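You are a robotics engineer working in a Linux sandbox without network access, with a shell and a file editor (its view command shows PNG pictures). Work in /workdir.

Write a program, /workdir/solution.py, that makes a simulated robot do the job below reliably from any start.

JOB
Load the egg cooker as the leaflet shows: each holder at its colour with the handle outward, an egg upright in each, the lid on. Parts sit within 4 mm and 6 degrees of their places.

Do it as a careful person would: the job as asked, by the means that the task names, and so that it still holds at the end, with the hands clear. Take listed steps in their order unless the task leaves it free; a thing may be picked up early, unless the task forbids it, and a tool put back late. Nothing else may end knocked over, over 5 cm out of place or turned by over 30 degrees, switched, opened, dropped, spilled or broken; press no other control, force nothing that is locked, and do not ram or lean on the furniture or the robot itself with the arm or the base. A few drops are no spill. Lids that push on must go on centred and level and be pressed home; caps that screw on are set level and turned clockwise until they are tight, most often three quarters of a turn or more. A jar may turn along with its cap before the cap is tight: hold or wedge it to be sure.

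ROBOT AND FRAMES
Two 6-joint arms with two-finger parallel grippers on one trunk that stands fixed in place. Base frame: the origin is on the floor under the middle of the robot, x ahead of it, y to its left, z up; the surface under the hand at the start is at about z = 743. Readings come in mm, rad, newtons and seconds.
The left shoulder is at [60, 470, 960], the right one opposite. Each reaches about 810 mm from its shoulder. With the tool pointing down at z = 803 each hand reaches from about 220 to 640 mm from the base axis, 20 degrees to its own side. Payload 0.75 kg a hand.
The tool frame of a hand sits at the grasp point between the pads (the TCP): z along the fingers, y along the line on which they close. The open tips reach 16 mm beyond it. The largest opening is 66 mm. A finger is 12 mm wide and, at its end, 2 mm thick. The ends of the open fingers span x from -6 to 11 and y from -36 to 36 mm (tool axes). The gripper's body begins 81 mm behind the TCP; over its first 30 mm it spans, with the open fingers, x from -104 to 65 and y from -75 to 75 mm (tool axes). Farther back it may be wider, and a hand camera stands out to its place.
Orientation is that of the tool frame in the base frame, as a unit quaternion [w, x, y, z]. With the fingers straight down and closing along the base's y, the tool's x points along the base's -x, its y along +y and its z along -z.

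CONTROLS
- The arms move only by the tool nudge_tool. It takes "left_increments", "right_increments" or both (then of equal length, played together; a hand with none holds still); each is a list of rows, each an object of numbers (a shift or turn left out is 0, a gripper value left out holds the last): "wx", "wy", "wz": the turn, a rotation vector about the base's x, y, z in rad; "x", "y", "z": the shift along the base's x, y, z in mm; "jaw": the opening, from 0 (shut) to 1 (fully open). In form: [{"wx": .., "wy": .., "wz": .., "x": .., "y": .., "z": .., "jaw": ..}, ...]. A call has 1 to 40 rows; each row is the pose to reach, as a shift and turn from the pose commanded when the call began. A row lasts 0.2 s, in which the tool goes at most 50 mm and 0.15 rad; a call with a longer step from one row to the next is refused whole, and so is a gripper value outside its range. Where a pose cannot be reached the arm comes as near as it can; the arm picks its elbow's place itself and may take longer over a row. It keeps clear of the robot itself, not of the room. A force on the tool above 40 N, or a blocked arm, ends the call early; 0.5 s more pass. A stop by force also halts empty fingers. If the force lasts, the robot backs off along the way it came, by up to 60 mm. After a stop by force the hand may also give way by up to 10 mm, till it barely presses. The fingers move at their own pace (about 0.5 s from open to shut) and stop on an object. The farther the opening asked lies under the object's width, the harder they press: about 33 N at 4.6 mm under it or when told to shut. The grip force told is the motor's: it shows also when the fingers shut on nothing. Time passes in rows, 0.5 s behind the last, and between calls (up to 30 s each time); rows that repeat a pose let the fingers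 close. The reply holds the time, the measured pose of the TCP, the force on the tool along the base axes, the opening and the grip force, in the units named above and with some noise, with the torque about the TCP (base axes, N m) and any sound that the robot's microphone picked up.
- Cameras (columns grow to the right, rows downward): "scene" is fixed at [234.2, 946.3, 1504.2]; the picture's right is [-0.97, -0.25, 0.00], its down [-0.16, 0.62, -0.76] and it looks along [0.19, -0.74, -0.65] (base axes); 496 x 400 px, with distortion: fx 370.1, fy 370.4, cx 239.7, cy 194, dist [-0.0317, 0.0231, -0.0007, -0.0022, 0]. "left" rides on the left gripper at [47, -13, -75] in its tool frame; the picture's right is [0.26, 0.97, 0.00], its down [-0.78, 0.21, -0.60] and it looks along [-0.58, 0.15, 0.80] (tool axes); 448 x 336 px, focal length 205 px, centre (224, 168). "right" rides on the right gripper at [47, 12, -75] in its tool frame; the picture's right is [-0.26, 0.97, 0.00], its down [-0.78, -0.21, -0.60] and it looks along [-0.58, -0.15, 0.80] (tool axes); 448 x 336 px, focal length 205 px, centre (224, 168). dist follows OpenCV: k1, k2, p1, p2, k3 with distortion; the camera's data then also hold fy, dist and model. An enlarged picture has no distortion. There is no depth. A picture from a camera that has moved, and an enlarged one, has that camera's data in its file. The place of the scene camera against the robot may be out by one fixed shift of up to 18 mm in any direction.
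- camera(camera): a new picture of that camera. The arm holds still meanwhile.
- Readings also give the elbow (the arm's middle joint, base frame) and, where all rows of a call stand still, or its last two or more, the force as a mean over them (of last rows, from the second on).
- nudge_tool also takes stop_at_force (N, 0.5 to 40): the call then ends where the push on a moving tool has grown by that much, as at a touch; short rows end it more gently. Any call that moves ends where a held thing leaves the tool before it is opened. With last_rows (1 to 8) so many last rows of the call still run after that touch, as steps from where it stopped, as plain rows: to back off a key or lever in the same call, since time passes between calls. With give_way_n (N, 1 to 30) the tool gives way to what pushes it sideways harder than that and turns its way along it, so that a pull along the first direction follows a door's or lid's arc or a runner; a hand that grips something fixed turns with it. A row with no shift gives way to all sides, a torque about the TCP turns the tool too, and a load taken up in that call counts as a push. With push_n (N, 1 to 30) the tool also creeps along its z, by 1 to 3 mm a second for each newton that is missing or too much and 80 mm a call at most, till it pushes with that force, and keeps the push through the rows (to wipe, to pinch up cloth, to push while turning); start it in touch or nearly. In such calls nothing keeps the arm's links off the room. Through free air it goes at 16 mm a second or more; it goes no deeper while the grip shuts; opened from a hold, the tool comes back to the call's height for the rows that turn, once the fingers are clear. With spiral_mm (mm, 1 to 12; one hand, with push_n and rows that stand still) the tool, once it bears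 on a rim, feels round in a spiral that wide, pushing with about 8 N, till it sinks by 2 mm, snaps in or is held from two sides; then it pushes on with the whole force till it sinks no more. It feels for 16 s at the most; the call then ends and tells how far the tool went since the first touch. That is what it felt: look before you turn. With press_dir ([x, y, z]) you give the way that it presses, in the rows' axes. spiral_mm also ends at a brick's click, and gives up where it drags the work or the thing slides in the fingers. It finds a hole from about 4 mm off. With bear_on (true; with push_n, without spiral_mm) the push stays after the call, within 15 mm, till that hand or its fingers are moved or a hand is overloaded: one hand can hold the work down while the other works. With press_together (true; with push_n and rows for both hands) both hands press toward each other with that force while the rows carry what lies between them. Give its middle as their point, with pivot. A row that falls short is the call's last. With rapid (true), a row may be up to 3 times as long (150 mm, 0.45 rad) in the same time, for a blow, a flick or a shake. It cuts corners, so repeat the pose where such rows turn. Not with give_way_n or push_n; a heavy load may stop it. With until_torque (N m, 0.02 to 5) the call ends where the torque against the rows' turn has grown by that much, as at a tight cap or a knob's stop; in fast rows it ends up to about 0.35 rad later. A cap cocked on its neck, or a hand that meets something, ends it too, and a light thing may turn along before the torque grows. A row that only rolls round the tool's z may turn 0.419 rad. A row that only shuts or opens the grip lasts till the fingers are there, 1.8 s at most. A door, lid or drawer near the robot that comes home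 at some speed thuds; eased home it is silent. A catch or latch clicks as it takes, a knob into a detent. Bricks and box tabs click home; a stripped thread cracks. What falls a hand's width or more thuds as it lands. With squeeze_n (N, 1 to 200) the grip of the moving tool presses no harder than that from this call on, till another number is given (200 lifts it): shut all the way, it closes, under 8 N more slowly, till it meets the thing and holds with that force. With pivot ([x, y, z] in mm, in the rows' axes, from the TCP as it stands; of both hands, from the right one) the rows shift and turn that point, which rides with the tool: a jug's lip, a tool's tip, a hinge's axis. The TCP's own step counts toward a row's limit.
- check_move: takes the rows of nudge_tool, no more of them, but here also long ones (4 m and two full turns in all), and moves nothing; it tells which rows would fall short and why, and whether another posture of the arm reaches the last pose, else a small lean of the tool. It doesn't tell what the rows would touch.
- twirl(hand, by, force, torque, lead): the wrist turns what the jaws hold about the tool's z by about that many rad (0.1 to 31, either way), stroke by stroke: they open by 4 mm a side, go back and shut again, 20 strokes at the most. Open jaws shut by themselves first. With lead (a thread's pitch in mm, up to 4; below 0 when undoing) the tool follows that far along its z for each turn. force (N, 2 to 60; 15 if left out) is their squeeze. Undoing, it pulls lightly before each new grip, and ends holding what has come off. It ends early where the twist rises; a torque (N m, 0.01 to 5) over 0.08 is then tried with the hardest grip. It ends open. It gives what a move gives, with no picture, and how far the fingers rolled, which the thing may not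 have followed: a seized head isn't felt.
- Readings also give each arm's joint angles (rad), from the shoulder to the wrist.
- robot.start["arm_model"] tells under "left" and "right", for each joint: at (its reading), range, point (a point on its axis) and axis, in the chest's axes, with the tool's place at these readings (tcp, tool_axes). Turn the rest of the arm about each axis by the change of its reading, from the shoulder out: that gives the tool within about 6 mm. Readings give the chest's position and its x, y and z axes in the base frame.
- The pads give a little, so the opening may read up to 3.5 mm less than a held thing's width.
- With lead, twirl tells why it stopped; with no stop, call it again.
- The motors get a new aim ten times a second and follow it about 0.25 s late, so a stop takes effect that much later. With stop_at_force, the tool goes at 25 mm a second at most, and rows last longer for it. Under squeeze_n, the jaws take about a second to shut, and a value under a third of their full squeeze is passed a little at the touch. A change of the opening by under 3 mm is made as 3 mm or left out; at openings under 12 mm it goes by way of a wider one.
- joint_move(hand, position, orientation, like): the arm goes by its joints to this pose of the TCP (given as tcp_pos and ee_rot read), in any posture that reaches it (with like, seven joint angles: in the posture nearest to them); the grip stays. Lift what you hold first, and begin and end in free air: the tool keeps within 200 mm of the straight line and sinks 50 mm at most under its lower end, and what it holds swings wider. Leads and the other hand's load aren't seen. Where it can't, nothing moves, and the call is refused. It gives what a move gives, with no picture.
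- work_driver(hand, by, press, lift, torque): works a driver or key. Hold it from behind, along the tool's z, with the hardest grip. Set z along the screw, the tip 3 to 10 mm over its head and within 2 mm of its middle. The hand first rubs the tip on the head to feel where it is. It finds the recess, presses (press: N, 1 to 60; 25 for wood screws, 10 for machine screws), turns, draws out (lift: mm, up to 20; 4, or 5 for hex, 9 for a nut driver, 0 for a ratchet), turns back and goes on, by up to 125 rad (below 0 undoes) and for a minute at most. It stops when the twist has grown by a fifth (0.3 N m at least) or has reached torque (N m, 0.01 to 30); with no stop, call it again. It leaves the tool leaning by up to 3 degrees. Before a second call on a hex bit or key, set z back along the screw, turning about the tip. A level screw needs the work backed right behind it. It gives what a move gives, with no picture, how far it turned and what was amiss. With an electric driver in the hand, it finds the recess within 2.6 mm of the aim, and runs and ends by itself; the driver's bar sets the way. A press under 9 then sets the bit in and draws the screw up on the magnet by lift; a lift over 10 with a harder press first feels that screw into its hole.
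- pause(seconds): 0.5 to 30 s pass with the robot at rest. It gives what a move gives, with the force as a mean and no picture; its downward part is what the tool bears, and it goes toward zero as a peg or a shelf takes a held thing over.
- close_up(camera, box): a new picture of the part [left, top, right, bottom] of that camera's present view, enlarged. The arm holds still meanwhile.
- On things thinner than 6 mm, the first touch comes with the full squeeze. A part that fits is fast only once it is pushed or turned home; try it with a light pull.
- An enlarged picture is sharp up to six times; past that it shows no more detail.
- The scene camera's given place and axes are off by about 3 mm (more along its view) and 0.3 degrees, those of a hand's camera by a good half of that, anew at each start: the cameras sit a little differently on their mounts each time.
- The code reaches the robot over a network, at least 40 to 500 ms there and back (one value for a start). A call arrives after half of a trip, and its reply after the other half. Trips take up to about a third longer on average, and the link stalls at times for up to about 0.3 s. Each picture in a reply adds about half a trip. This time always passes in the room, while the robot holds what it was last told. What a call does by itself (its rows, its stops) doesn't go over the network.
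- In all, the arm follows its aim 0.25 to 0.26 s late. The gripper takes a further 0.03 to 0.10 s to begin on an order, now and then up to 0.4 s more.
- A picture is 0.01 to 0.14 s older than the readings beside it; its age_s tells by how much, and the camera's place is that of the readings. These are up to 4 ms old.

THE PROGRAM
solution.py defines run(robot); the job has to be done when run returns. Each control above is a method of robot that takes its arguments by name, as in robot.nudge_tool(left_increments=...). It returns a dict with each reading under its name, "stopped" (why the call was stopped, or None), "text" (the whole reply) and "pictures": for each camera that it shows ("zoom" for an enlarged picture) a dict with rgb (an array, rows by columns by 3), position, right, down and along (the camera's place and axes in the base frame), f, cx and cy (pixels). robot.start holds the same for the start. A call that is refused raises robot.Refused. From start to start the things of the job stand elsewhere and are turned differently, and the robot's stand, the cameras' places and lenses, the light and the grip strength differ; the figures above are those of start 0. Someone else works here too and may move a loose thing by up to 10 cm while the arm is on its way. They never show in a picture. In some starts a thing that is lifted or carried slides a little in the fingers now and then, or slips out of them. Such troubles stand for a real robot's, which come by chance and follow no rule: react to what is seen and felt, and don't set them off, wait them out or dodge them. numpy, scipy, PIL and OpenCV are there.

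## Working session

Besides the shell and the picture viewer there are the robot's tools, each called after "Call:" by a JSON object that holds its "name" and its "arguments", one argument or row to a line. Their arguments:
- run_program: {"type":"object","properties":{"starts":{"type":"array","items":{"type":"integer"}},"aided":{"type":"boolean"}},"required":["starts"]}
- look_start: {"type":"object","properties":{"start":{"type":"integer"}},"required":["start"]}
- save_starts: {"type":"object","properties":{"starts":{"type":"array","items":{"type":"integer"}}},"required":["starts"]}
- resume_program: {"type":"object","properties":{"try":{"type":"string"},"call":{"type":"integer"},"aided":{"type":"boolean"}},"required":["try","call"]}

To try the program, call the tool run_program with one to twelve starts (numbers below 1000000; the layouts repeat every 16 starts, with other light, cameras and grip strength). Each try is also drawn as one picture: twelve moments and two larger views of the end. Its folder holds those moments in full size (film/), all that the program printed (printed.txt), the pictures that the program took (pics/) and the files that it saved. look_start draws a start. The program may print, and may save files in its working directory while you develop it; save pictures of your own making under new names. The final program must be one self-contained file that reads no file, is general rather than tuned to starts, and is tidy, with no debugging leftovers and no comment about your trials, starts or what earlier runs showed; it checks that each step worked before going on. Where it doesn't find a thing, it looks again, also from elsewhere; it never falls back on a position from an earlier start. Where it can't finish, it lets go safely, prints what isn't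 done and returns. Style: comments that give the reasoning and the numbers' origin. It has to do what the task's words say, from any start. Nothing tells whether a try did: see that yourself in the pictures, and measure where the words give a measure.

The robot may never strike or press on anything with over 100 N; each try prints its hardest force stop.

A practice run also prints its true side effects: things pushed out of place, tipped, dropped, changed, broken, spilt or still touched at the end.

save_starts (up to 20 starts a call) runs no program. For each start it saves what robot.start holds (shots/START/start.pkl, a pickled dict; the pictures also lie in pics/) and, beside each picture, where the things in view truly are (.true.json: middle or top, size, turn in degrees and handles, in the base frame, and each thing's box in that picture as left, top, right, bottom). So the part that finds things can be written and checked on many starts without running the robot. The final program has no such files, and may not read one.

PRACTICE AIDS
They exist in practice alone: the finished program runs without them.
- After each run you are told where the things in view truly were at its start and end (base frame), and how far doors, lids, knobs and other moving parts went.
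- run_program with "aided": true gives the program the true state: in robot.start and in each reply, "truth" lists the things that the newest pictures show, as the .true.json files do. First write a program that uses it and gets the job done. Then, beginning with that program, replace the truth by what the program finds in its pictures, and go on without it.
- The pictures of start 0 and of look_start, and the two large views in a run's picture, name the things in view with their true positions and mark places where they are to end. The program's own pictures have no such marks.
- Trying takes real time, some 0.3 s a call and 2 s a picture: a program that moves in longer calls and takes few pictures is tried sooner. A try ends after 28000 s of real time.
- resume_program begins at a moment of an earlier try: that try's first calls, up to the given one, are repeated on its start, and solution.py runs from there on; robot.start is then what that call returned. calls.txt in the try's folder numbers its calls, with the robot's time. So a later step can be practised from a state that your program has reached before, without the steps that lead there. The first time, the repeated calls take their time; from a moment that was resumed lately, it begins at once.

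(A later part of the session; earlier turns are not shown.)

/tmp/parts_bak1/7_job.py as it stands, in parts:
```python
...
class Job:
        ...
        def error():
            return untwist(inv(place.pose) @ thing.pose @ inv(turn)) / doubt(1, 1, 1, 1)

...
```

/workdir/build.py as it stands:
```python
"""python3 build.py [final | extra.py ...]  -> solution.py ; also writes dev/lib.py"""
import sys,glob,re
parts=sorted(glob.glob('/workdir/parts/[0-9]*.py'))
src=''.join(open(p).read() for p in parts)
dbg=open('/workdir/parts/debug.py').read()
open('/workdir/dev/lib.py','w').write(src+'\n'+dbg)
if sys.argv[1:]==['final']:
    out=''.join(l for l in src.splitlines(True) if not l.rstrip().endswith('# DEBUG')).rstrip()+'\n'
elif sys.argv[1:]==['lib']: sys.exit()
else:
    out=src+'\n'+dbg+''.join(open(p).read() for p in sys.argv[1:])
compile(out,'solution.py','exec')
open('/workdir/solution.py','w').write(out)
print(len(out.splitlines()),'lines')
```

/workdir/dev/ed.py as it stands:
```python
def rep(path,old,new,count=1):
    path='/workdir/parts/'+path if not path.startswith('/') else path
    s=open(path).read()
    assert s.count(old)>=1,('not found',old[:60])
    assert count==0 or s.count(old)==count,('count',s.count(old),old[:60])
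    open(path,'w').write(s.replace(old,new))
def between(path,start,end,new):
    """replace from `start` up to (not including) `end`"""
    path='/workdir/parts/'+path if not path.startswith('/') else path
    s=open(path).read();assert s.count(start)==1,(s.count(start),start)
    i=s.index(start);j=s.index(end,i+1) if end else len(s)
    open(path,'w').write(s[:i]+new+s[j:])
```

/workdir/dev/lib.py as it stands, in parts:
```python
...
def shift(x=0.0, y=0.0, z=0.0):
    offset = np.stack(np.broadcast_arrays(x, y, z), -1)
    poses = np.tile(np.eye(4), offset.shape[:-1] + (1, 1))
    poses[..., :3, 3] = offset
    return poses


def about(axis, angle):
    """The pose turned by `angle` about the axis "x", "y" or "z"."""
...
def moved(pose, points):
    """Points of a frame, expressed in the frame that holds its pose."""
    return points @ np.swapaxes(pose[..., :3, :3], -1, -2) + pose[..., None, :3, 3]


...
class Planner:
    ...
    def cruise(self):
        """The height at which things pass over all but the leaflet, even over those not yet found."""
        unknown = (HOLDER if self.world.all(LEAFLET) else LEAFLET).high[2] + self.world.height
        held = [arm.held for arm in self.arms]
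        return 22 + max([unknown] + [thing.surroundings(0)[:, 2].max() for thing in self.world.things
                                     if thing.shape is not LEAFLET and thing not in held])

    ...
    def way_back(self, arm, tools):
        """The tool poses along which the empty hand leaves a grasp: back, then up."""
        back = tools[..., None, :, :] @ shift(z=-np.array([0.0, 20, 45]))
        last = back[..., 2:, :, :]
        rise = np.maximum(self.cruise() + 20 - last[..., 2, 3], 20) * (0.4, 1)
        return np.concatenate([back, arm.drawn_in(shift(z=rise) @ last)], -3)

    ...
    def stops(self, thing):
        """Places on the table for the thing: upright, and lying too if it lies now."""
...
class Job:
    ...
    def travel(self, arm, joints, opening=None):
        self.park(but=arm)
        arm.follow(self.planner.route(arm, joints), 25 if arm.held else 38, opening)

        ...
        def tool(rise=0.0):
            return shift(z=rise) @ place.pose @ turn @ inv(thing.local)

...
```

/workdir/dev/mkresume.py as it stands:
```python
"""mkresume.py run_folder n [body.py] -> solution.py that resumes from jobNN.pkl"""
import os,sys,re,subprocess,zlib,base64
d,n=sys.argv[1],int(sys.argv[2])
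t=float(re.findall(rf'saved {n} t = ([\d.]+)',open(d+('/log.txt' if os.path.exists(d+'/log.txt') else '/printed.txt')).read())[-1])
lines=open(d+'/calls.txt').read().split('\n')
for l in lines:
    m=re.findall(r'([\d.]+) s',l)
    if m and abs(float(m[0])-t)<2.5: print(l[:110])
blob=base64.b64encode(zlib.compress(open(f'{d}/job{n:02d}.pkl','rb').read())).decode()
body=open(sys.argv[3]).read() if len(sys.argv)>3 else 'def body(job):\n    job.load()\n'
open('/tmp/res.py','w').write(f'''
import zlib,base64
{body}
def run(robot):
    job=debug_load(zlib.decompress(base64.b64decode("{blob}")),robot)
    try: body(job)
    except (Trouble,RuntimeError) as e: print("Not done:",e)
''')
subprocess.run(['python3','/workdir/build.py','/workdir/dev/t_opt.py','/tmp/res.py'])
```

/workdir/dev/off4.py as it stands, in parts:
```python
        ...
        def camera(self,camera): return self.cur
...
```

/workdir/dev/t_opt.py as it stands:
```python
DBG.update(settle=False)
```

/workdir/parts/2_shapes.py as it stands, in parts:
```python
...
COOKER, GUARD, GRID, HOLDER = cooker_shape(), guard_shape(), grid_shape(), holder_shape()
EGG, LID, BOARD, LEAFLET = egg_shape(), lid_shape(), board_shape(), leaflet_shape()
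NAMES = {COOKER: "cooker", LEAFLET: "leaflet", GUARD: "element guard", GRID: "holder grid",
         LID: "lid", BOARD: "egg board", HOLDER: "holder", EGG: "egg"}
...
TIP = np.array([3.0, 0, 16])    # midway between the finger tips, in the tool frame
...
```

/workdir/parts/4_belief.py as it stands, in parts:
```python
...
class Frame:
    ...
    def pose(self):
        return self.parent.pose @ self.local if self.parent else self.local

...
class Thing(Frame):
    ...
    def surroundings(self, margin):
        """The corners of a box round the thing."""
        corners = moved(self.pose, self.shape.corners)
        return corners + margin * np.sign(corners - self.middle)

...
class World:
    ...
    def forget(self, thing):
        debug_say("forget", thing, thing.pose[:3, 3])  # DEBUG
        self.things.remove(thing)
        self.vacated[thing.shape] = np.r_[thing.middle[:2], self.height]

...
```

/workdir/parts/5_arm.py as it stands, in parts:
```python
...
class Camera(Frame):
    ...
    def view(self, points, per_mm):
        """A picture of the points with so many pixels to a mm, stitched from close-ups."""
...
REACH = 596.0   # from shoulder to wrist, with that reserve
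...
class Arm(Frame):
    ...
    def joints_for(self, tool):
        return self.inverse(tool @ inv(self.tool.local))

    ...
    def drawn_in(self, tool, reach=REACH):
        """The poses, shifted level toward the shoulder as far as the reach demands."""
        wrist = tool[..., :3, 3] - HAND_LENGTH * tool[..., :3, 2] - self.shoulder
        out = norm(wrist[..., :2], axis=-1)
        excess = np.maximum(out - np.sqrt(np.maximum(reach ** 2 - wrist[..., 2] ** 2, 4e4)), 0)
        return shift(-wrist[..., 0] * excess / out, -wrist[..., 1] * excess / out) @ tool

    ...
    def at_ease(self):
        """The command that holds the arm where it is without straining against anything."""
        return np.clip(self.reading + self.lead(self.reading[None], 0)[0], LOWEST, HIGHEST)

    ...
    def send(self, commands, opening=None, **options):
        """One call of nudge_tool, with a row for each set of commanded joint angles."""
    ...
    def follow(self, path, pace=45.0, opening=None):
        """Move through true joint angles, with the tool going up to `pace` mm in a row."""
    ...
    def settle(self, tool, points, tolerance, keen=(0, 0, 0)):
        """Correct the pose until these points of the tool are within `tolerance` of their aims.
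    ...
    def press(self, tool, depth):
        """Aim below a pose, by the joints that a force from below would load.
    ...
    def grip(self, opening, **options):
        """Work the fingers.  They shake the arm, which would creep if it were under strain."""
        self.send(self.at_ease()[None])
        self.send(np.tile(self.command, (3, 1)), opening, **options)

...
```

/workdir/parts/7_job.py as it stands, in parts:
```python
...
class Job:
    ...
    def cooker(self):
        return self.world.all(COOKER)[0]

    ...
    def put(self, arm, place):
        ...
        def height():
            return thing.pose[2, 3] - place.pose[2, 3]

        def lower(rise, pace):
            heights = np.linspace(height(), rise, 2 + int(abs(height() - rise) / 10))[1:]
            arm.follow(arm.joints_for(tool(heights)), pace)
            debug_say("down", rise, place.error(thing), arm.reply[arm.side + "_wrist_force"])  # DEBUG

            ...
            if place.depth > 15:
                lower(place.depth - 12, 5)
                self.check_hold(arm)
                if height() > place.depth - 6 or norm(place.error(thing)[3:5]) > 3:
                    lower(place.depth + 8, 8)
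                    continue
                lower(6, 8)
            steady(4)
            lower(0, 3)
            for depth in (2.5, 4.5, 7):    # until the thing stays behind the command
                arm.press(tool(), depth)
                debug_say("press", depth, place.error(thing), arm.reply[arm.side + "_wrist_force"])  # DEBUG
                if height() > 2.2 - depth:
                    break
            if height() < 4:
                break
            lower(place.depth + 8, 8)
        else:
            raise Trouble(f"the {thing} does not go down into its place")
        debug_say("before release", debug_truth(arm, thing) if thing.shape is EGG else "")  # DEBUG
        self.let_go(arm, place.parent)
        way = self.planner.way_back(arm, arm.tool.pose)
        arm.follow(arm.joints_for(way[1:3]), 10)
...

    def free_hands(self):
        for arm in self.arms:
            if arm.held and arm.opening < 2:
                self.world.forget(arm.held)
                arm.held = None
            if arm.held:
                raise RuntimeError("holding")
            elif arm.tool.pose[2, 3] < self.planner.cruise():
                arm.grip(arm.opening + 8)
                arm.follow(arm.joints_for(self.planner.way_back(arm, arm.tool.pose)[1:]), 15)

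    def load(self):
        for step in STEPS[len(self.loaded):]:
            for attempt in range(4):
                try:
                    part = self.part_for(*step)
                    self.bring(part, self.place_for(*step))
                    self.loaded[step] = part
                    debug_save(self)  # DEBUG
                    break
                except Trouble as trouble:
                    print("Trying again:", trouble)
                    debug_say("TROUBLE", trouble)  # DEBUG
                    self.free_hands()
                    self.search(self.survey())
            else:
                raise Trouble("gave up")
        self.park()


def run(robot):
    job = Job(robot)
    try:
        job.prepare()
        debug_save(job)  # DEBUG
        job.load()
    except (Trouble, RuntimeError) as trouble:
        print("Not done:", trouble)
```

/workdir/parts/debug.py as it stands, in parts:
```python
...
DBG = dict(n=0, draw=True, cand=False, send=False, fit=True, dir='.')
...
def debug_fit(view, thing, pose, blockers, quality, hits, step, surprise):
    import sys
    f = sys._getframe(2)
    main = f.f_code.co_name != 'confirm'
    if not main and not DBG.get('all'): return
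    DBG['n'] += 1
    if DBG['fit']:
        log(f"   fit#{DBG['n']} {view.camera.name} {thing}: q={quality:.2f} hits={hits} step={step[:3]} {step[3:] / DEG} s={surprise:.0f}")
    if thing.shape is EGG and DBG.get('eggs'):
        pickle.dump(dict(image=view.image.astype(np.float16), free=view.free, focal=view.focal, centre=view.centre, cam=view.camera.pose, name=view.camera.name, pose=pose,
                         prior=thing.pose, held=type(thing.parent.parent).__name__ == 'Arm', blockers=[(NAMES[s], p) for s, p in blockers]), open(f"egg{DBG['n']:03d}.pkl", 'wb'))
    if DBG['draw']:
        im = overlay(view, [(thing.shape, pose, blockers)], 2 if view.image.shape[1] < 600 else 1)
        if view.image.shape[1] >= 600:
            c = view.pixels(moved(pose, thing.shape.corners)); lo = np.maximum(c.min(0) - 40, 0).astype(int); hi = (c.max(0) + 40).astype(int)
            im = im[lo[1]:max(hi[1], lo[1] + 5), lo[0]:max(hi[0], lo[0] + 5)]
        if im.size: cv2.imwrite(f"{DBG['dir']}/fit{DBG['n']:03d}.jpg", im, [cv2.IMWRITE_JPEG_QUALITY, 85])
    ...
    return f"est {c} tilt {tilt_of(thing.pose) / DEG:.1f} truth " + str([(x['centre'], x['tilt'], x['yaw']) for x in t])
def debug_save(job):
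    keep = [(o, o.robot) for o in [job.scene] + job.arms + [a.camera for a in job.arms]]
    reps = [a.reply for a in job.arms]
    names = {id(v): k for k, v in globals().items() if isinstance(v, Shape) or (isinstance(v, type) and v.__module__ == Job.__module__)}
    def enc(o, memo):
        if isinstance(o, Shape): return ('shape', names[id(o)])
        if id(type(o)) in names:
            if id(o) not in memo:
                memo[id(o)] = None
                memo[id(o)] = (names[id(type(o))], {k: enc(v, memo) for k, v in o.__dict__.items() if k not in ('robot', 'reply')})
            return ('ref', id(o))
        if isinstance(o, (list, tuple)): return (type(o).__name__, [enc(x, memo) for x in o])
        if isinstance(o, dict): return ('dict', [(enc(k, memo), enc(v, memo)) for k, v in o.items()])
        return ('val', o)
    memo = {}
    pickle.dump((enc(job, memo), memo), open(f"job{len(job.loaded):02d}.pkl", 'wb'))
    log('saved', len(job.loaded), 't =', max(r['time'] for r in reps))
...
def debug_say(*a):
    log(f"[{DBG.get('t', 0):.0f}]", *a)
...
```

```bash
cd /workdir && cat runs/020_start1/printed.txt; grep "plan\|closed\|left \(True\|False\)\|before rel\|TROUBLE\|truth" runs/020_start1/log.txt | cut -c1-190
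```

```text
[0] plan egg take [inf  0.] leave [5.3 inf] -> right 9.0 [290. -15. 731.] tilt 0 w 43.0 up in tool [ -0.    0.  -57.3]
[746] closed 41.8 [ 2.2 -0.5  0.3  0.3  0.4 -0.3] est [ 599.  -435.3  760.1] tilt 0.0 truth [([599.0, -435.0, 759.0], 0, -138.0)]
[756] in hand True 41.8 [ 2.6  0.1  0.7  0.1 -0.8 -0.2] est [288.1 -14.3 939. ] tilt 0.3 truth [([289.0, -14.0, 939.0], 0, -140.0)]
[761] in hand True 41.8 [ 2.5  0.1  0.8  0.2 -0.8 -0.2] est [288.7 -14.1 770.4] tilt 0.1 truth [([289.0, -13.0, 770.0], 1, -140.0)]
[768] before release est [289.5 -15.3 759.9] tilt 0.1 truth [([289.0, -13.0, 759.0], 1, -140.0)]
[774] left True [-1.9 -1.1  0.2  0.   0.5 -0. ] est [288.1 -16.1 760.1] tilt 0.5 truth [([288.0, -15.0, 759.0], 1, -140.0)]
[774] plan egg take [0. 0.] leave [5.3 inf] -> left 6.5 goal tilt 31 w 43.0 up in tool [-28.4  -7.  -49.2]
[806] closed 41.6 [ 0.2  0.7  0.2 -0.2  0.1  0.5] est [287.5 -15.7 760.6] tilt 0.6 truth [([289.0, -15.0, 759.0], 2, -140.0)]
[818] in hand True 41.8 [-0.5 -0.1  0.5  1.9  0.2  0.2] est [528.8  60.9 936.1] tilt 2.0 truth [([530.0, 62.0, 935.0], 1, -27.0)]
[827] before release est [536.9  62.  808.1] tilt 0.1 truth [([537.0, 63.0, 806.0], 1, -27.0)]
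[833] left True [ 0.3  1.   0.9  1.1 -1.1  0. ] est [537.   62.7 808.4] tilt 1.5 truth [([537.0, 63.0, 807.0], 1, -27.0)]
[833] plan egg take [inf 0.2] leave [0.9 inf] -> right 4.4 [290.  -15.  731.2] tilt 0 w 43.0 up in tool [ -0.    0.  -57.3]
[866] closed 41.6 [-2.  -0.5  3.   0.1 -0.1 -0.1] est [ 605.1 -344.4  766.6] tilt 0.0 truth [([605.0, -343.0, 765.0], 0, -79.0)]
[887] in hand True 41.6 [ 2.   1.8  3.6  0.5  0.1 -0.1] est [290.6 -13.9 938.2] tilt 0.3 truth [([292.0, -13.0, 938.0], 1, -80.0)]
[892] in hand True 41.6 [ 1.9  1.8  3.7  0.5  0.1 -0.1] est [290.1 -17.  769.8] tilt 0.4 truth [([291.0, -15.0, 770.0], 0, -80.0)]
[900] before release est [289.1 -15.5 759.2] tilt 0.1 truth [([290.0, -13.0, 759.0], 0, -80.0)]
[907] left True [-0.6 -0.2 -0.4 -0.2 -0.1 -0. ] est [289.4 -15.2 759.6] tilt 0.2 truth [([290.0, -13.0, 759.0], 0, -80.0)]
[907] plan egg take [0. 0.] leave [0.9 inf] -> left 1.7 goal tilt 6 w 43.0 up in tool [ -6.   0. -57.]
[944] closed 41.5 [ 0.2  0.6 -1.  -0.1  0.3 -0.1] est [289.1 -13.6 760.9] tilt 0.2 truth [([290.0, -11.0, 759.0], 0, -80.0)]
[952] in hand True 41.5 [ 0.7  0.1 -1.4  0.2 -0.4 -0.1] est [514.2 131.5 937.5] tilt 0.4 truth [([515.0, 132.0, 936.0], 1, -67.0)]
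[962] before release est [521.4 130.2 808.1] tilt 0.5 truth [([522.0, 131.0, 806.0], 1, -67.0)]
[968] left True [ 0.6 -0.1  1.3 -0.1 -0.9  0. ] est [521.2 130.8 808.6] tilt 0.9 truth [([522.0, 131.0, 807.0], 1, -67.0)]
[968] plan egg take [inf 0.1] leave [5.8 inf] -> right 9.4 [305.    0.  731.3] tilt 0 w 43.0 up in tool [ -0.    0.  -57.3]
[1015] closed 41.5 [-1.7 -0.4 -3.   0.3 -0.2  0.3] est [ 592.6 -279.3  766.9] tilt 0.0 truth [([593.0, -278.0, 765.0], 0, -79.0)]
[1024] in hand True 41.5 [-1.3 -0.6 -2.8  0.  -0.2  0.2] est [303.5  -0.2 939.3] tilt 0.3 truth [([304.0, 0.0, 938.0], 1, -53.0)]
[1029] in hand True 41.5 [-3.4  0.4 -3.2 -0.2  0.6  0.2] est [303.7   0.7 770.7] tilt 0.9 truth [([305.0, 1.0, 769.0], 1, -53.0)]
[1035] before release est [304.   -1.1 759. ] tilt 0.4 truth [([306.0, 0.0, 759.0], 2, -53.0)]
[1042] left True [ 1.  -1.7  0.2 -1.1  0.7  0. ] est [306.1  -1.7 760.3] tilt 1.3 truth [([306.0, -1.0, 759.0], 3, -53.0)]
[1042] plan egg take [0. 0.] leave [5.7 inf] -> left 6.8 goal tilt 30 w 43.0 up in tool [-28.6   0.  -49.6]
[1073] closed 41.6 [ 0.3  0.4 -0.3 -0.2  0.4 -0.2] est [305.8  -1.8 760.7] tilt 1.4 truth [([307.0, -1.0, 759.0], 4, -53.0)]
[1081] in hand True 41.6 [ 0.1  0.3 -0.5  0.9 -0.6 -0.4] est [499.1 199.9 938.6] tilt 0.2 truth [([501.0, 201.0, 937.0], 3, -20.0)]
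[1096] before release est [505.9 200.1 807.7] tilt 0.3 truth [([507.0, 200.0, 806.0], 2, -20.0)]
[1102] left True [-1.   0.3  0.8  0.8  0.8  0. ] est [505.7 200.6 808.4] tilt 1.2 truth [([506.0, 201.0, 807.0], 2, -21.0)]
[1102] plan egg take [inf 0.5] leave [5.3 inf] -> right 9.5 [305.    0.  731.4] tilt 12 w 43.0 up in tool [-11.9   0.  -56. ]
[1142] closed 41.5 [ 3.2  1.   3.2 -0.3  0.2 -0. ] est [ 657.5 -266.6  766.9] tilt 0.0 truth [([657.0, -265.0, 766.0], 0, -79.0)]
[1152] in hand True 41.5 [ 3.3  1.6  4.8 -0.6 -0.7 -0. ] est [303.7   1.7 939. ] tilt 0.4 truth [([305.0, 1.0, 938.0], 1, -77.0)]
[1157] in hand True 41.5 [ 3.4  1.7  4.9 -0.3 -1.  -0. ] est [303.   -2.3 769.9] tilt 0.3 truth [([303.0, -1.0, 769.0], 1, -77.0)]
[1163] before release est [304.9  -1.2 759.2] tilt 0.3 truth [([305.0, 0.0, 759.0], 3, -77.0)]
[1169] left True [-0.6 -1.   0.3 -0.6  0.4  0. ] est [304.4  -1.  760.5] tilt 0.7 truth [([305.0, 0.0, 759.0], 3, -77.0)]
[1169] plan egg take [0. 0.] leave [5.3 inf] -> left 6.5 goal tilt 31 w 43.0 up in tool [-28.4   7.  -49.2]
[1201] closed 41.8 [-0.3  1.  -1.  -0.4  0.1 -0.1] est [304.2  -0.8 761.1] tilt 0.6 truth [([306.0, 1.0, 760.0], 3, -76.0)]
[1215] in hand True 41.8 [ 0.1  0.4 -1.1  1.1  0.2 -0.3] est [468.   48.5 936.9] tilt 0.6 truth [([469.0, 48.0, 935.0], 3, 136.0)]
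[1228] before release est [460.8  46.1 807.1] tilt 0.3 truth [([461.0, 46.0, 806.0], 2, 136.0)]
[1234] left True [ 0.1 -0.2  1.3  0.9  0.5  0. ] est [460.7  45.6 808.5] tilt 1.0 truth [([462.0, 46.0, 807.0], 2, 136.0)]
[1234] plan egg take [inf 1.1] leave [0.9 inf] -> right 6.1 [305.    0.  731.4] tilt 30 w 43.0 up in tool [-28.6   0.  -49.6]
[1274] closed 41.5 [ 2.   0.2  1.6  0.2  0.5 -0.1] est [ 735.6 -318.7  766.7] tilt 0.0 truth [([735.0, -316.0, 765.0], 0, -79.0)]
[1284] in hand True 41.5 [ 1.6  0.1  2.5 -0.2 -0.7 -0. ] est [303.3  -0.1 935. ] tilt 0.5 truth [([304.0, 0.0, 936.0], 1, -55.0)]
[1289] in hand True 41.5 [ 1.6  0.1  2.6 -0.3 -0.8 -0. ] est [305.8   1.9 774.2] tilt 0.5 truth [([307.0, 2.0, 773.0], 1, -55.0)]
[1294] before release est [304.2  -0.3 760.1] tilt 0.1 truth [([304.0, 0.0, 759.0], 1, -55.0)]
[1300] left True [-1.9 -1.   0.1 -0.  -0.2 -0. ] est [303.   -1.  760.4] tilt 0.2 truth [([304.0, 0.0, 759.0], 1, -55.0)]
[1300] plan egg take [0. 0.] leave [0.9 inf] -> left 1.7 goal tilt 6 w 43.0 up in tool [ -6.   0. -57.]
[1333] closed 41.5 [-0.1  0.2  0.4  0.1 -0.  -0.3] est [303.4  -0.7 760.8] tilt 0.6 truth [([304.0, 0.0, 759.0], 1, -55.0)]
[1347] in hand True 41.5 [-0.5  0.1 -0.2 -0.1 -0.4 -0.2] est [452.7 113.2 940.4] tilt 0.7 truth [([454.0, 114.0, 939.0], 2, 108.0)]
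[1356] before release est [445.7 112.8 808.1] tilt 0.5 truth [([447.0, 113.0, 806.0], 1, 108.0)]
[1362] left True [-0.2  0.1  1.5  0.1 -0.6 -0. ] est [445.2 112.5 808.7] tilt 0.6 truth [([446.0, 113.0, 807.0], 1, 108.0)]
[1362] plan egg take [inf 1.1] leave [6.7 inf] -> right 12.6 [305.    0.  731.5] tilt 30 w 43.0 up in tool [-28.6   0.  -49.6]
[1407] closed 41.5 [ 2.5 -0.4  0.9  0.1  0.5 -0. ] est [ 722.7 -253.6  766.9] tilt 0.0 truth [([722.0, -253.0, 766.0], 1, -80.0)]
[1417] in hand True 41.5 [ 1.1  0.5  2.1  0.1 -0.4  0.1] est [306.1   0.4 936.4] tilt 0.8 truth [([307.0, 0.0, 937.0], 1, -63.0)]
[1422] in hand True 41.5 [ 1.1  0.5  2.2  0.1 -0.3  0.1] est [305.8  -2.3 770.1] tilt 0.8 truth [([306.0, -2.0, 770.0], 1, -63.0)]
[1429] before release est [304.3  -1.3 759.6] tilt 0.3 truth [([304.0, -1.0, 759.0], 1, -63.0)]
[1435] left True [-1.7 -1.7  0.1  0.2  0.   0. ] est [303.3  -1.7 760.3] tilt 0.2 truth [([303.0, -2.0, 759.0], 1, -63.0)]
[1435] plan egg take [0. 0.] leave [6.7 inf] -> left 8.0 goal tilt 15 w 43.0 up in tool [  5.8  13.9 -55.3]
[1465] closed 42.4 [ 0.3 -0.1  0.3  0.1  0.   0.1] est [302.3  -2.3 761.3] tilt 0.5 truth [([304.0, -1.0, 759.0], 2, -63.0)]
[1474] in hand True 42.4 [-0.5  0.8 -0.2  0.3  1.6 -0.1] est [436.8 182.4 939.2] tilt 0.6 truth [([438.0, 183.0, 938.0], 1, -150.0)]
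[1483] before release est [430.4 181.2 808. ] tilt 0.3 truth [([432.0, 182.0, 806.0], 1, -150.0)]
[1489] left True [ 0.  -0.7  1.3  0.5  0.4 -0. ] est [430.5 182.  808.6] tilt 0.5 truth [([431.0, 182.0, 806.0], 0, -150.0)]
[1489] plan lid take [0.1 inf] leave [0.1 1.1] -> left 0.2 goal tilt 20 w 22.0 up in tool [ 19.1   0.  -54. ]
[1503] closed 20.6 [-0.5  0.2  0.2 -0.  -0.1 -0.5] 
[1530] before release 
[1536] left True [-0.8 -1.   0.  -0.1 -0.1  0.2] est [481.4 123.2 851.7] tilt 0.2 truth [([483.0, 123.0, 851.0], 0, -76.0)]
```

View /workdir/runs/020_start1/film.png

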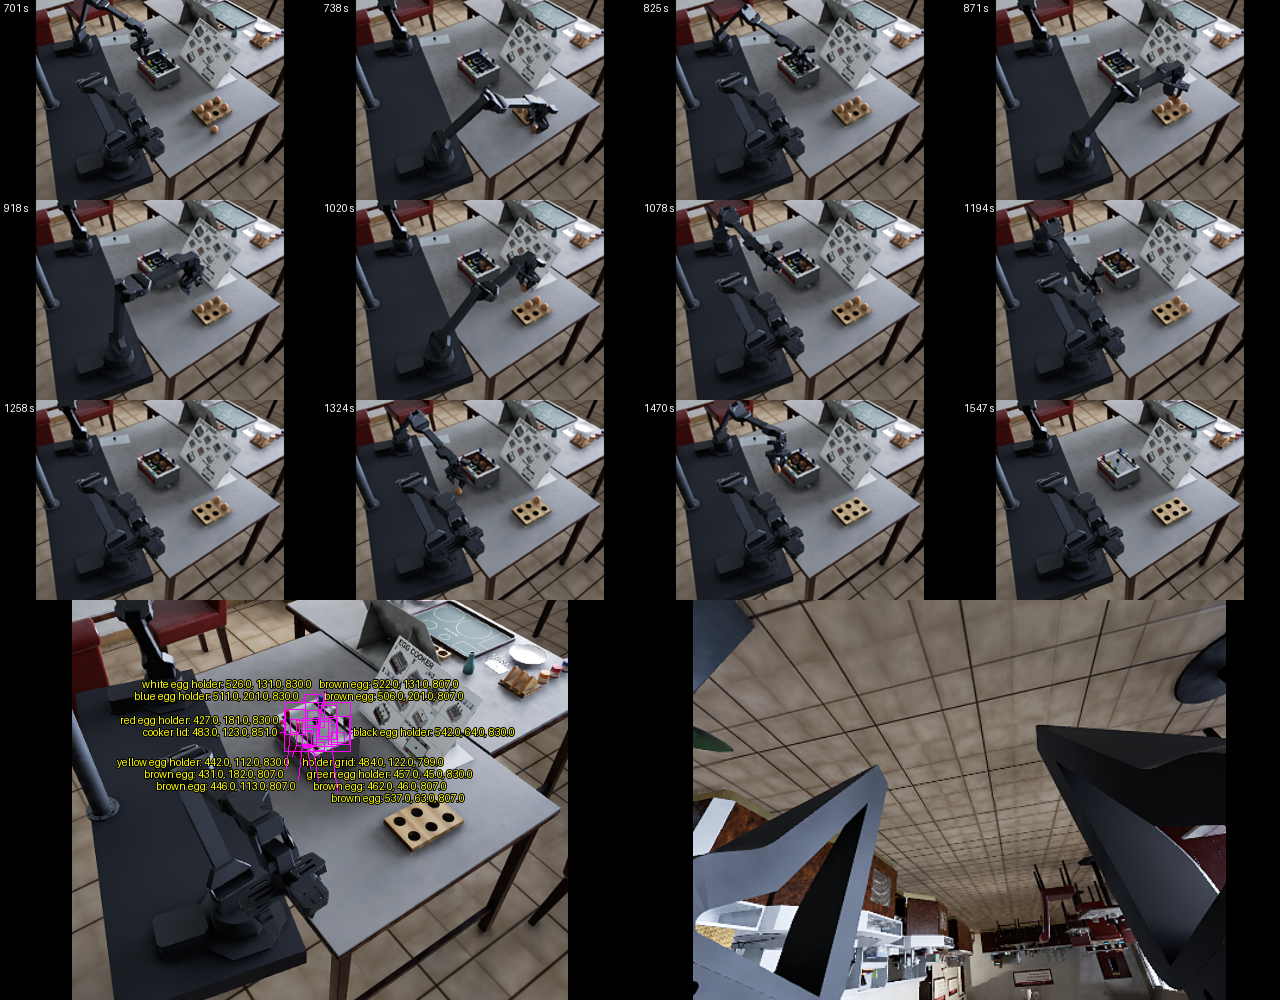

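```bash
cd /workdir && grep "at grasp\|closed\|hover\|down\|press" runs/020_start1/log.txt | cut -c1-75 | sed -n '1,7p;15,21p;29,50p'; ls -la --time-style=full-iso runs/020_start1/{fit001.jpg,job09.pkl,job15.pkl,film.png}; head -c 600 runs/020_start1/calls.txt; tail -3 runs/020_start1/calls.txt; awk '{print $4}' runs/020_start1/calls.txt | sort | uniq -c
```

```text
[742] at grasp [ 0.7  0.3 -0.2  0.1  0.1 -0.3]
[746] closed 41.8 [ 2.2 -0.5  0.3  0.3  0.4 -0.3] est [ 599.  -435.3  760.1
[764] hover [-0.  -0.1  6.2 -0.1  0.   0. ]
[764] hover [-0.  -0.1  6.2 -0.1  0.   0. ]
[766] down 0 [-0.3  0.1  0.5 -0.   0.1  0. ] [-0.6, -1.0, 1.6]
[766] press 2.5 [-0.5 -0.2 -0.5 -0.1  0.1  0. ] [1.5, 1.7, 6.7]
[768] press 4.5 [-0.5 -0.3  0.  -0.1  0.1  0. ] [-0.1, -1.1, 8.4]
[866] closed 41.6 [-2.  -0.5  3.   0.1 -0.1 -0.1] est [ 605.1 -344.4  766.6
[894] hover [ 0.4  0.6  6.1  0.1 -0.2  0. ]
[898] hover [-0.5  0.2  3.8  0.2 -0.   0. ]
[898] down 0 [-0.3  0.6  1.3  0.3 -0.1  0. ] [-3.0, -3.9, 1.6]
[900] press 2.5 [-0.7 -0.1 -0.7  0.1  0.  -0. ] [-1.6, -3.5, 1.2]
[900] press 4.5 [-0.9 -0.5 -0.7 -0.   0.1  0. ] [-1.5, -1.6, 2.8]
[940] at grasp [-0.3  0.3 -1.   0.   0.2 -0.1]
[1032] hover [ 0.5 -0.8  5.4 -0.2  0.   0. ]
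[1032] hover [-0.8 -0.4  3.8 -0.3  0.2  0. ]
[1033] down 0 [-0.9 -2.2 -0.9 -0.7  0.5  0. ] [0.1, -1.0, 5.1]
[1034] press 2.5 [-0.8 -0.9 -0.5 -0.4  0.1  0. ] [3.3, 6.3, 1.7]
[1035] press 4.5 [-1.  -1.1 -1.  -0.4  0.1  0. ] [1.5, 3.9, 6.8]
[1070] at grasp [-0.2  0.2 -0.2 -0.1  0.2 -0.2]
[1073] closed 41.6 [ 0.3  0.4 -0.3 -0.2  0.4 -0.2] est [305.8  -1.8 760.7] 
[1093] hover [-0.6 -0.6 11.6 -0.2  0.  -0. ]
[1094] hover [-0.2 -0.3  3.4 -0.2  0.1 -0. ]
[1095] down 0 [ 0.   0.5  1.   0.1  0.  -0. ] [-1.2, 0.4, 5.9]
[1096] press 2.5 [-0.4  0.4  0.1  0.1  0.  -0. ] [2.8, -4.4, 8.2]
[1139] at grasp [ 0.4  0.3  0.5 -0.1 -0.2 -0.1]
[1142] closed 41.5 [ 3.2  1.   3.2 -0.3  0.2 -0. ] est [ 657.5 -266.6  766.
[1159] hover [-0.   0.7  6.5  0.1 -0.2  0. ]
[1160] hover [-0.7 -0.4  4.2 -0.1  0.1  0. ]
[1161] down 0 [ 0.6  0.4  2.   0.1 -0.2  0. ] [-0.6, -1.9, 1.1]
[1162] press 2.5 [-0.5 -1.5 -0.4 -0.4  0.1  0. ] [-0.1, 0.3, 1.3]
[1163] press 4.5 [-0.1 -1.2 -1.  -0.3 -0.1 -0. ] [1.3, 1.3, 7.6]
[1198] at grasp [ 0.   0.2 -0.1 -0.1  0.1  0. ]
[1201] closed 41.8 [-0.3  1.  -1.  -0.4  0.1 -0.1] est [304.2  -0.8 761.1] 
[1221] hover [ 0.5  0.1 11.4  0.1 -0.1 -0. ]
[1226] hover [-0.  -0.1  3.1 -0.3 -0.1 -0. ]
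-rw-r--r-- 1 agent agent 1398424 1970-01-01 00:00:00.000000000 +0000 runs/020_start1/film.png
-rw-r--r-- 1 agent agent   52436 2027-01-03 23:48:29.085962568 +0000 runs/020_start1/fit001.jpg
-rw-r--r-- 1 agent agent  207830 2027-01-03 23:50:01.667847088 +0000 runs/020_start1/job09.pkl
-rw-r--r-- 1 agent agent  208904 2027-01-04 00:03:13.391365982 +0000 runs/020_start1/job15.pkl
1 0.8 s joint_move
2 1.6 s joint_move
3 6.0 s nudge_tool
4 10.4 s nudge_tool
5 14.4 s nudge_tool
6 14.5 s close_up
7 14.7 s close_up
8 14.9 s close_up
9 15.1 s close_up
10 15.2 s close_up
11 15.4 s close_up
12 15.6 s close_up
13 15.8 s close_up
14 16.0 s close_up
15 16.2 s close_up
16 16.4 s close_up
17 16.5 s close_up
18 16.7 s close_up
19 16.9 s close_up
20 17.1 s close_up
21 17.3 s close_up
22 17.4 s close_up
23 17.6 s close_up
24 51.7 s nudge_tool
25 55.7 s nudge_tool
26 55.8 s camera
27 60.0 s nudge_tool
28 60.1 s camera
29 65.4 s nudge_tool
30 70.1 s nudge_tool
31 70.2 s camera
32 76.3 s916 1535.9 s camera
917 1541.4 s nudge_tool
918 1546.8 s nudge_tool
    255 camera
     36 close_up
      2 joint_move
    625 nudge_tool
```

```bash
cd /workdir && cat > /tmp/body.py <<'E'
def body(job):
    DBG.update(fit=False, draw=False)
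    w=job.world; pl=job.planner; arm=job.arms[1]; robot=arm.robot
    T=shift(600,-380,850)@about('z',0.3)@about('y',np.pi)
    job.travel(arm,arm.joints_for(shift(z=60)@T))
    def e(): return arm.tool.pose[:3,3]-T[:3,3]
    for k in range(10):
        arm.follow(arm.joints_for(shift(z=20)@T)[None],10,66)
        arm.follow(arm.joints_for(T)[None],8)
        arm.settle(T,TIP[None],1.2)
        out=[e(),(1000*(arm.at_ease()-arm.command)).round()]
        q=arm.reading
        if k%2==0: arm.send(arm.at_ease()[None]);out+=['ease',(1000*(arm.reading-q)).round()]
        arm.send(np.tile(arm.command,(3,1)),40,squeeze_n=12);out+=['jaw',(1000*(arm.reading-q)).round(),e()]
        print(*[str(o).replace('.  ',' ').replace('. ',' ') for o in out])
E
python3 dev/mkresume.py runs/016_start1 8 /tmp/body.py >/dev/null
```

```text
(no output)
```

Call:
{"name": "resume_program", "arguments": {
  "try": "016_start1",
  "call": 412,
  "aided": true
}}

```text
start 1: the program ran to its end; ended at 774 s after 40 calls; force stops 0; side effects: none; picture: runs/021_start1/film.png
truly, at the start (base frame, mm): element guard middle [301.0, 368.0, 748.0], turned 134.0 degrees; holder grid middle [568.0, 422.0, 757.0], turned 104.0 degrees; red egg holder middle [676.0, -178.0, 788.0], turned 98.0 degrees; brown egg middle [593.0, -279.0, 765.0], turned -79.0 degrees; yellow egg holder middle [412.0, -63.0, 788.0], turned 84.0 degrees; brown egg middle [605.0, -344.0, 765.0], turned -79.0 degrees; green egg holder middle [527.0, -121.0, 788.0], turned 105.0 degrees; brown egg middle [657.0, -266.0, 765.0], turned -79.0 degrees; blue egg holder middle [461.0, -259.0, 788.0], turned -79.0 degrees; brown egg middle [599.0, -434.0, 759.0], turned -138.0 degrees; white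 egg holder middle [600.0, -62.0, 788.0], turned -101.0 degrees; brown egg middle [722.0, -253.0, 765.0], turned -79.0 degrees; black egg holder middle [327.0, -150.0, 788.0], turned 52.0 degrees; brown egg middle [735.0, -318.0, 765.0], turned -79.0 degrees; cooker lid middle [314.0, 619.0, 747.0], turned -9.0 degrees
truly, at the end (base frame, mm): element guard middle [483.0, 123.0, 778.0], turned -77.0 degrees; holder grid middle [483.0, 122.0, 799.0], turned -77.0 degrees; red egg holder middle [426.0, 181.0, 830.0], turned 103.0 degrees; brown egg middle [593.0, -279.0, 765.0], turned -79.0 degrees; yellow egg holder middle [441.0, 112.0, 830.0], turned 103.0 degrees; brown egg middle [605.0, -344.0, 765.0], turned -79.0 degrees; green egg holder middle [456.0, 45.0, 830.0], turned 103.0 degrees; brown egg middle [657.0, -266.0, 765.0], turned -79.0 degrees; blue egg holder middle [511.0, 201.0, 830.0], turned -77.0 degrees; brown egg middle [599.0, -434.0, 759.0], turned -138.0 degrees; white egg holder middle [526.0, 133.0, 830.0], turned -77.0 degrees; black egg holder middle [542.0, 64.0, 830.0], turned -77.0 degrees; brown egg middle [735.0, -318.0, 765.0], turned -79.0 degrees; cooker lid middle [314.0, 619.0, 747.0], turned -9.0 degrees; egg board middle [664.0, -299.0, 741.0], turned -79.0 degrees
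[ 0.6 -0.2  1.8] [  7 -18  9 -2 -4 -7.] ease [ 0 2 -2 0 7 0.] jaw [ 0 2 -2 -1 10 0.] [-1 -0.7  1.3]
[-0.1  0.1  1.3] [  2 -16 -10 -1  5  1.] jaw [0 7 0 0 5 0.] [-1.9 -0.2 -2.5]
[-0.2  0.4  1.3] [  2 -16 -10 -2  5  4.] ease [0 0 0 0 4 0.] jaw [ 0 0 0 -4 0 0.] [-0.1 -0.3  1.3]
[0.6 0.6 0.7] [  2 -16 -8 -1 -2  4.] jaw [ 0 7 3 -4 0 -2.] [-0.8 -0.4 -4 ]
[-0.4  0.4  0.9] [  2 -18 -5 -2  0 -1.] ease [0 0 0 0 2 0.] jaw [ 0 0 2 -2 7 0.] [-2.2 -0.3  0.3]
[-0.1  0.1  1.3] [  2 -16 -10 -1  5 -4.] jaw [ 0 5 2 2 -1 0.] [-1.1  0.3 -2 ]
[-0.7 -0  1.5] [  5 -18 10 -4  1 -1.] ease [0 0 0 0 4 0.] jaw [0 0 2 0 0 0.] [-1.3 -0.1  0.9]
[-0.3  0.4  1.8] [  2 -18 -8 -2  4 -1.] jaw [ 0 7 3 0 -4 -2.] [-1.1  0.3 -2.9]
[-0.2  0.8  0.7] [  2 -16 -8  3  2 -1.] ease [ 0 0 3 0 -2 0.] jaw [ 0 0 3 -4 5 0.] [-1.9 -0.2 -0.2]
[-0.6 -0.4  0.7] [  2 -15 -10 -2  7 -1.] jaw [0 2 5 0 0 0.] [-2.2 -0.7 -1.8]
```

```bash
cd /workdir && cat > /tmp/e.py <<'E'
import sys; sys.path.insert(0,'/workdir/dev')
from ed import *
between('7_job.py','''            lower(0, 3)
''','''            if height() < 4:''','''            if thing.shape is EGG and place.parent is self.world.table:
                # Dragged along the table by 2 mm an egg tips over, so it is let go just above it.
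                for rise in (1.5, 1, 0.5, 0):
                    if height() > 1.8:
                        lower(rise, 3)
            else:
                lower(0, 3)
                for depth in (2.5, 4.5, 7):    # until the thing stays behind the command
                    arm.press(tool(), depth)
                    debug_say("press", depth, place.error(thing), arm.reply[arm.side + "_wrist_force"])  # DEBUG
                    if height() > 2.2 - depth:
                        break
''')
between('7_job.py','    def free_hands(self','    def load(self','''    def set_aside(self, arm):
        """Put the held thing down on the table, standing or else lying."""
        for place in self.planner.stops(arm.held):
            try:
                return self.put(arm, place)
            except Trouble:
                if not arm.held:
                    return
        raise RuntimeError("holding")

    def free_hands(self):
        for arm in self.arms:
            if arm.held:
                arm.grip(0)
                if arm.opening < 2:
                    self.world.forget(arm.held)
                    arm.held = None
            if arm.tool.pose[2, 3] < self.planner.cruise() + 10 and not arm.held:
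                arm.grip(arm.opening + 8)
                arm.follow(arm.joints_for(self.planner.way_back(arm, arm.tool.pose)[1:]), 15)
            if arm.held:
                rise = self.planner.cruise() - arm.held.surroundings(0)[:, 2].min()
                if rise > 0:
                    arm.follow(arm.joints_for(arm.drawn_in(shift(z=np.linspace(0, rise, 8)[1:]) @ arm.tool.pose, REACH + 4)), 12)
                self.set_aside(arm)

''')
rep('7_job.py','''        job.load()
''','''        job.load()
        debug_end(job)  # DEBUG
''')
rep('debug.py','def debug_save(job):','''def debug_end(job):
    robot = job.scene.robot
    if 'truth' not in robot.start: return
    truth = robot.camera(camera='scene')['truth']
    rows = []
    for (shape, cell), thing in job.loaded.items():
        local = {GUARD: (0, 0, 47), GRID: (0, 0, 68), LID: (0, 0, 120)}.get(shape) or (cell[0], cell[1] * (44 if shape is HOLDER else 39), 99 if shape is HOLDER else 76)
        want = moved(job.cooker.pose, np.array([local], float))[0]
        c = [x for x in truth if x['name'].split()[-1] == NAMES[shape].split()[-1] and norm(np.array(x['centre']) - want) < 30]
        if c: rows.append((shape, np.array(c[0]['centre']) - want, c[0]['tilt']))
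    off = np.median([r[1] for r in rows], 0)
    print('END offset', off, *[f"{NAMES[s].split()[-1]}:" + ','.join(f"{norm(e - off):.1f}/{t}" for k, e, t in rows if k is s) for s in (GUARD, GRID, HOLDER, EGG, LID)])
def debug_save(job):''')
E
python3 /tmp/e.py && echo "DBG.update(settle=False, eggs=True)" > dev/t_opt.py && python3 build.py dev/t_opt.py; du -sh runs/020_start1; df -h /workdir | tail -1
```

```text
1719 lines
144M	runs/020_start1
/dev/vda        252G  2.5G   79G   3% /
```

```bash
cd /workdir && python3 - <<'E'
import sys; sys.path.insert(0,'/workdir/dev')
from ed import *
rep('debug.py',"image=view.image.astype(np.float16), free=view.free,","image=cv2.imencode('.png', np.uint8(view.image.round()))[1], free=cv2.imencode('.png', view.free)[1],")
rep('debug.py',"if thing.shape is EGG and DBG.get('eggs'):","if thing.shape is EGG and DBG.get('eggs') and view.image.shape[1] < 600:")
E
python3 build.py dev/t_opt.py
```

```text
1719 lines
```

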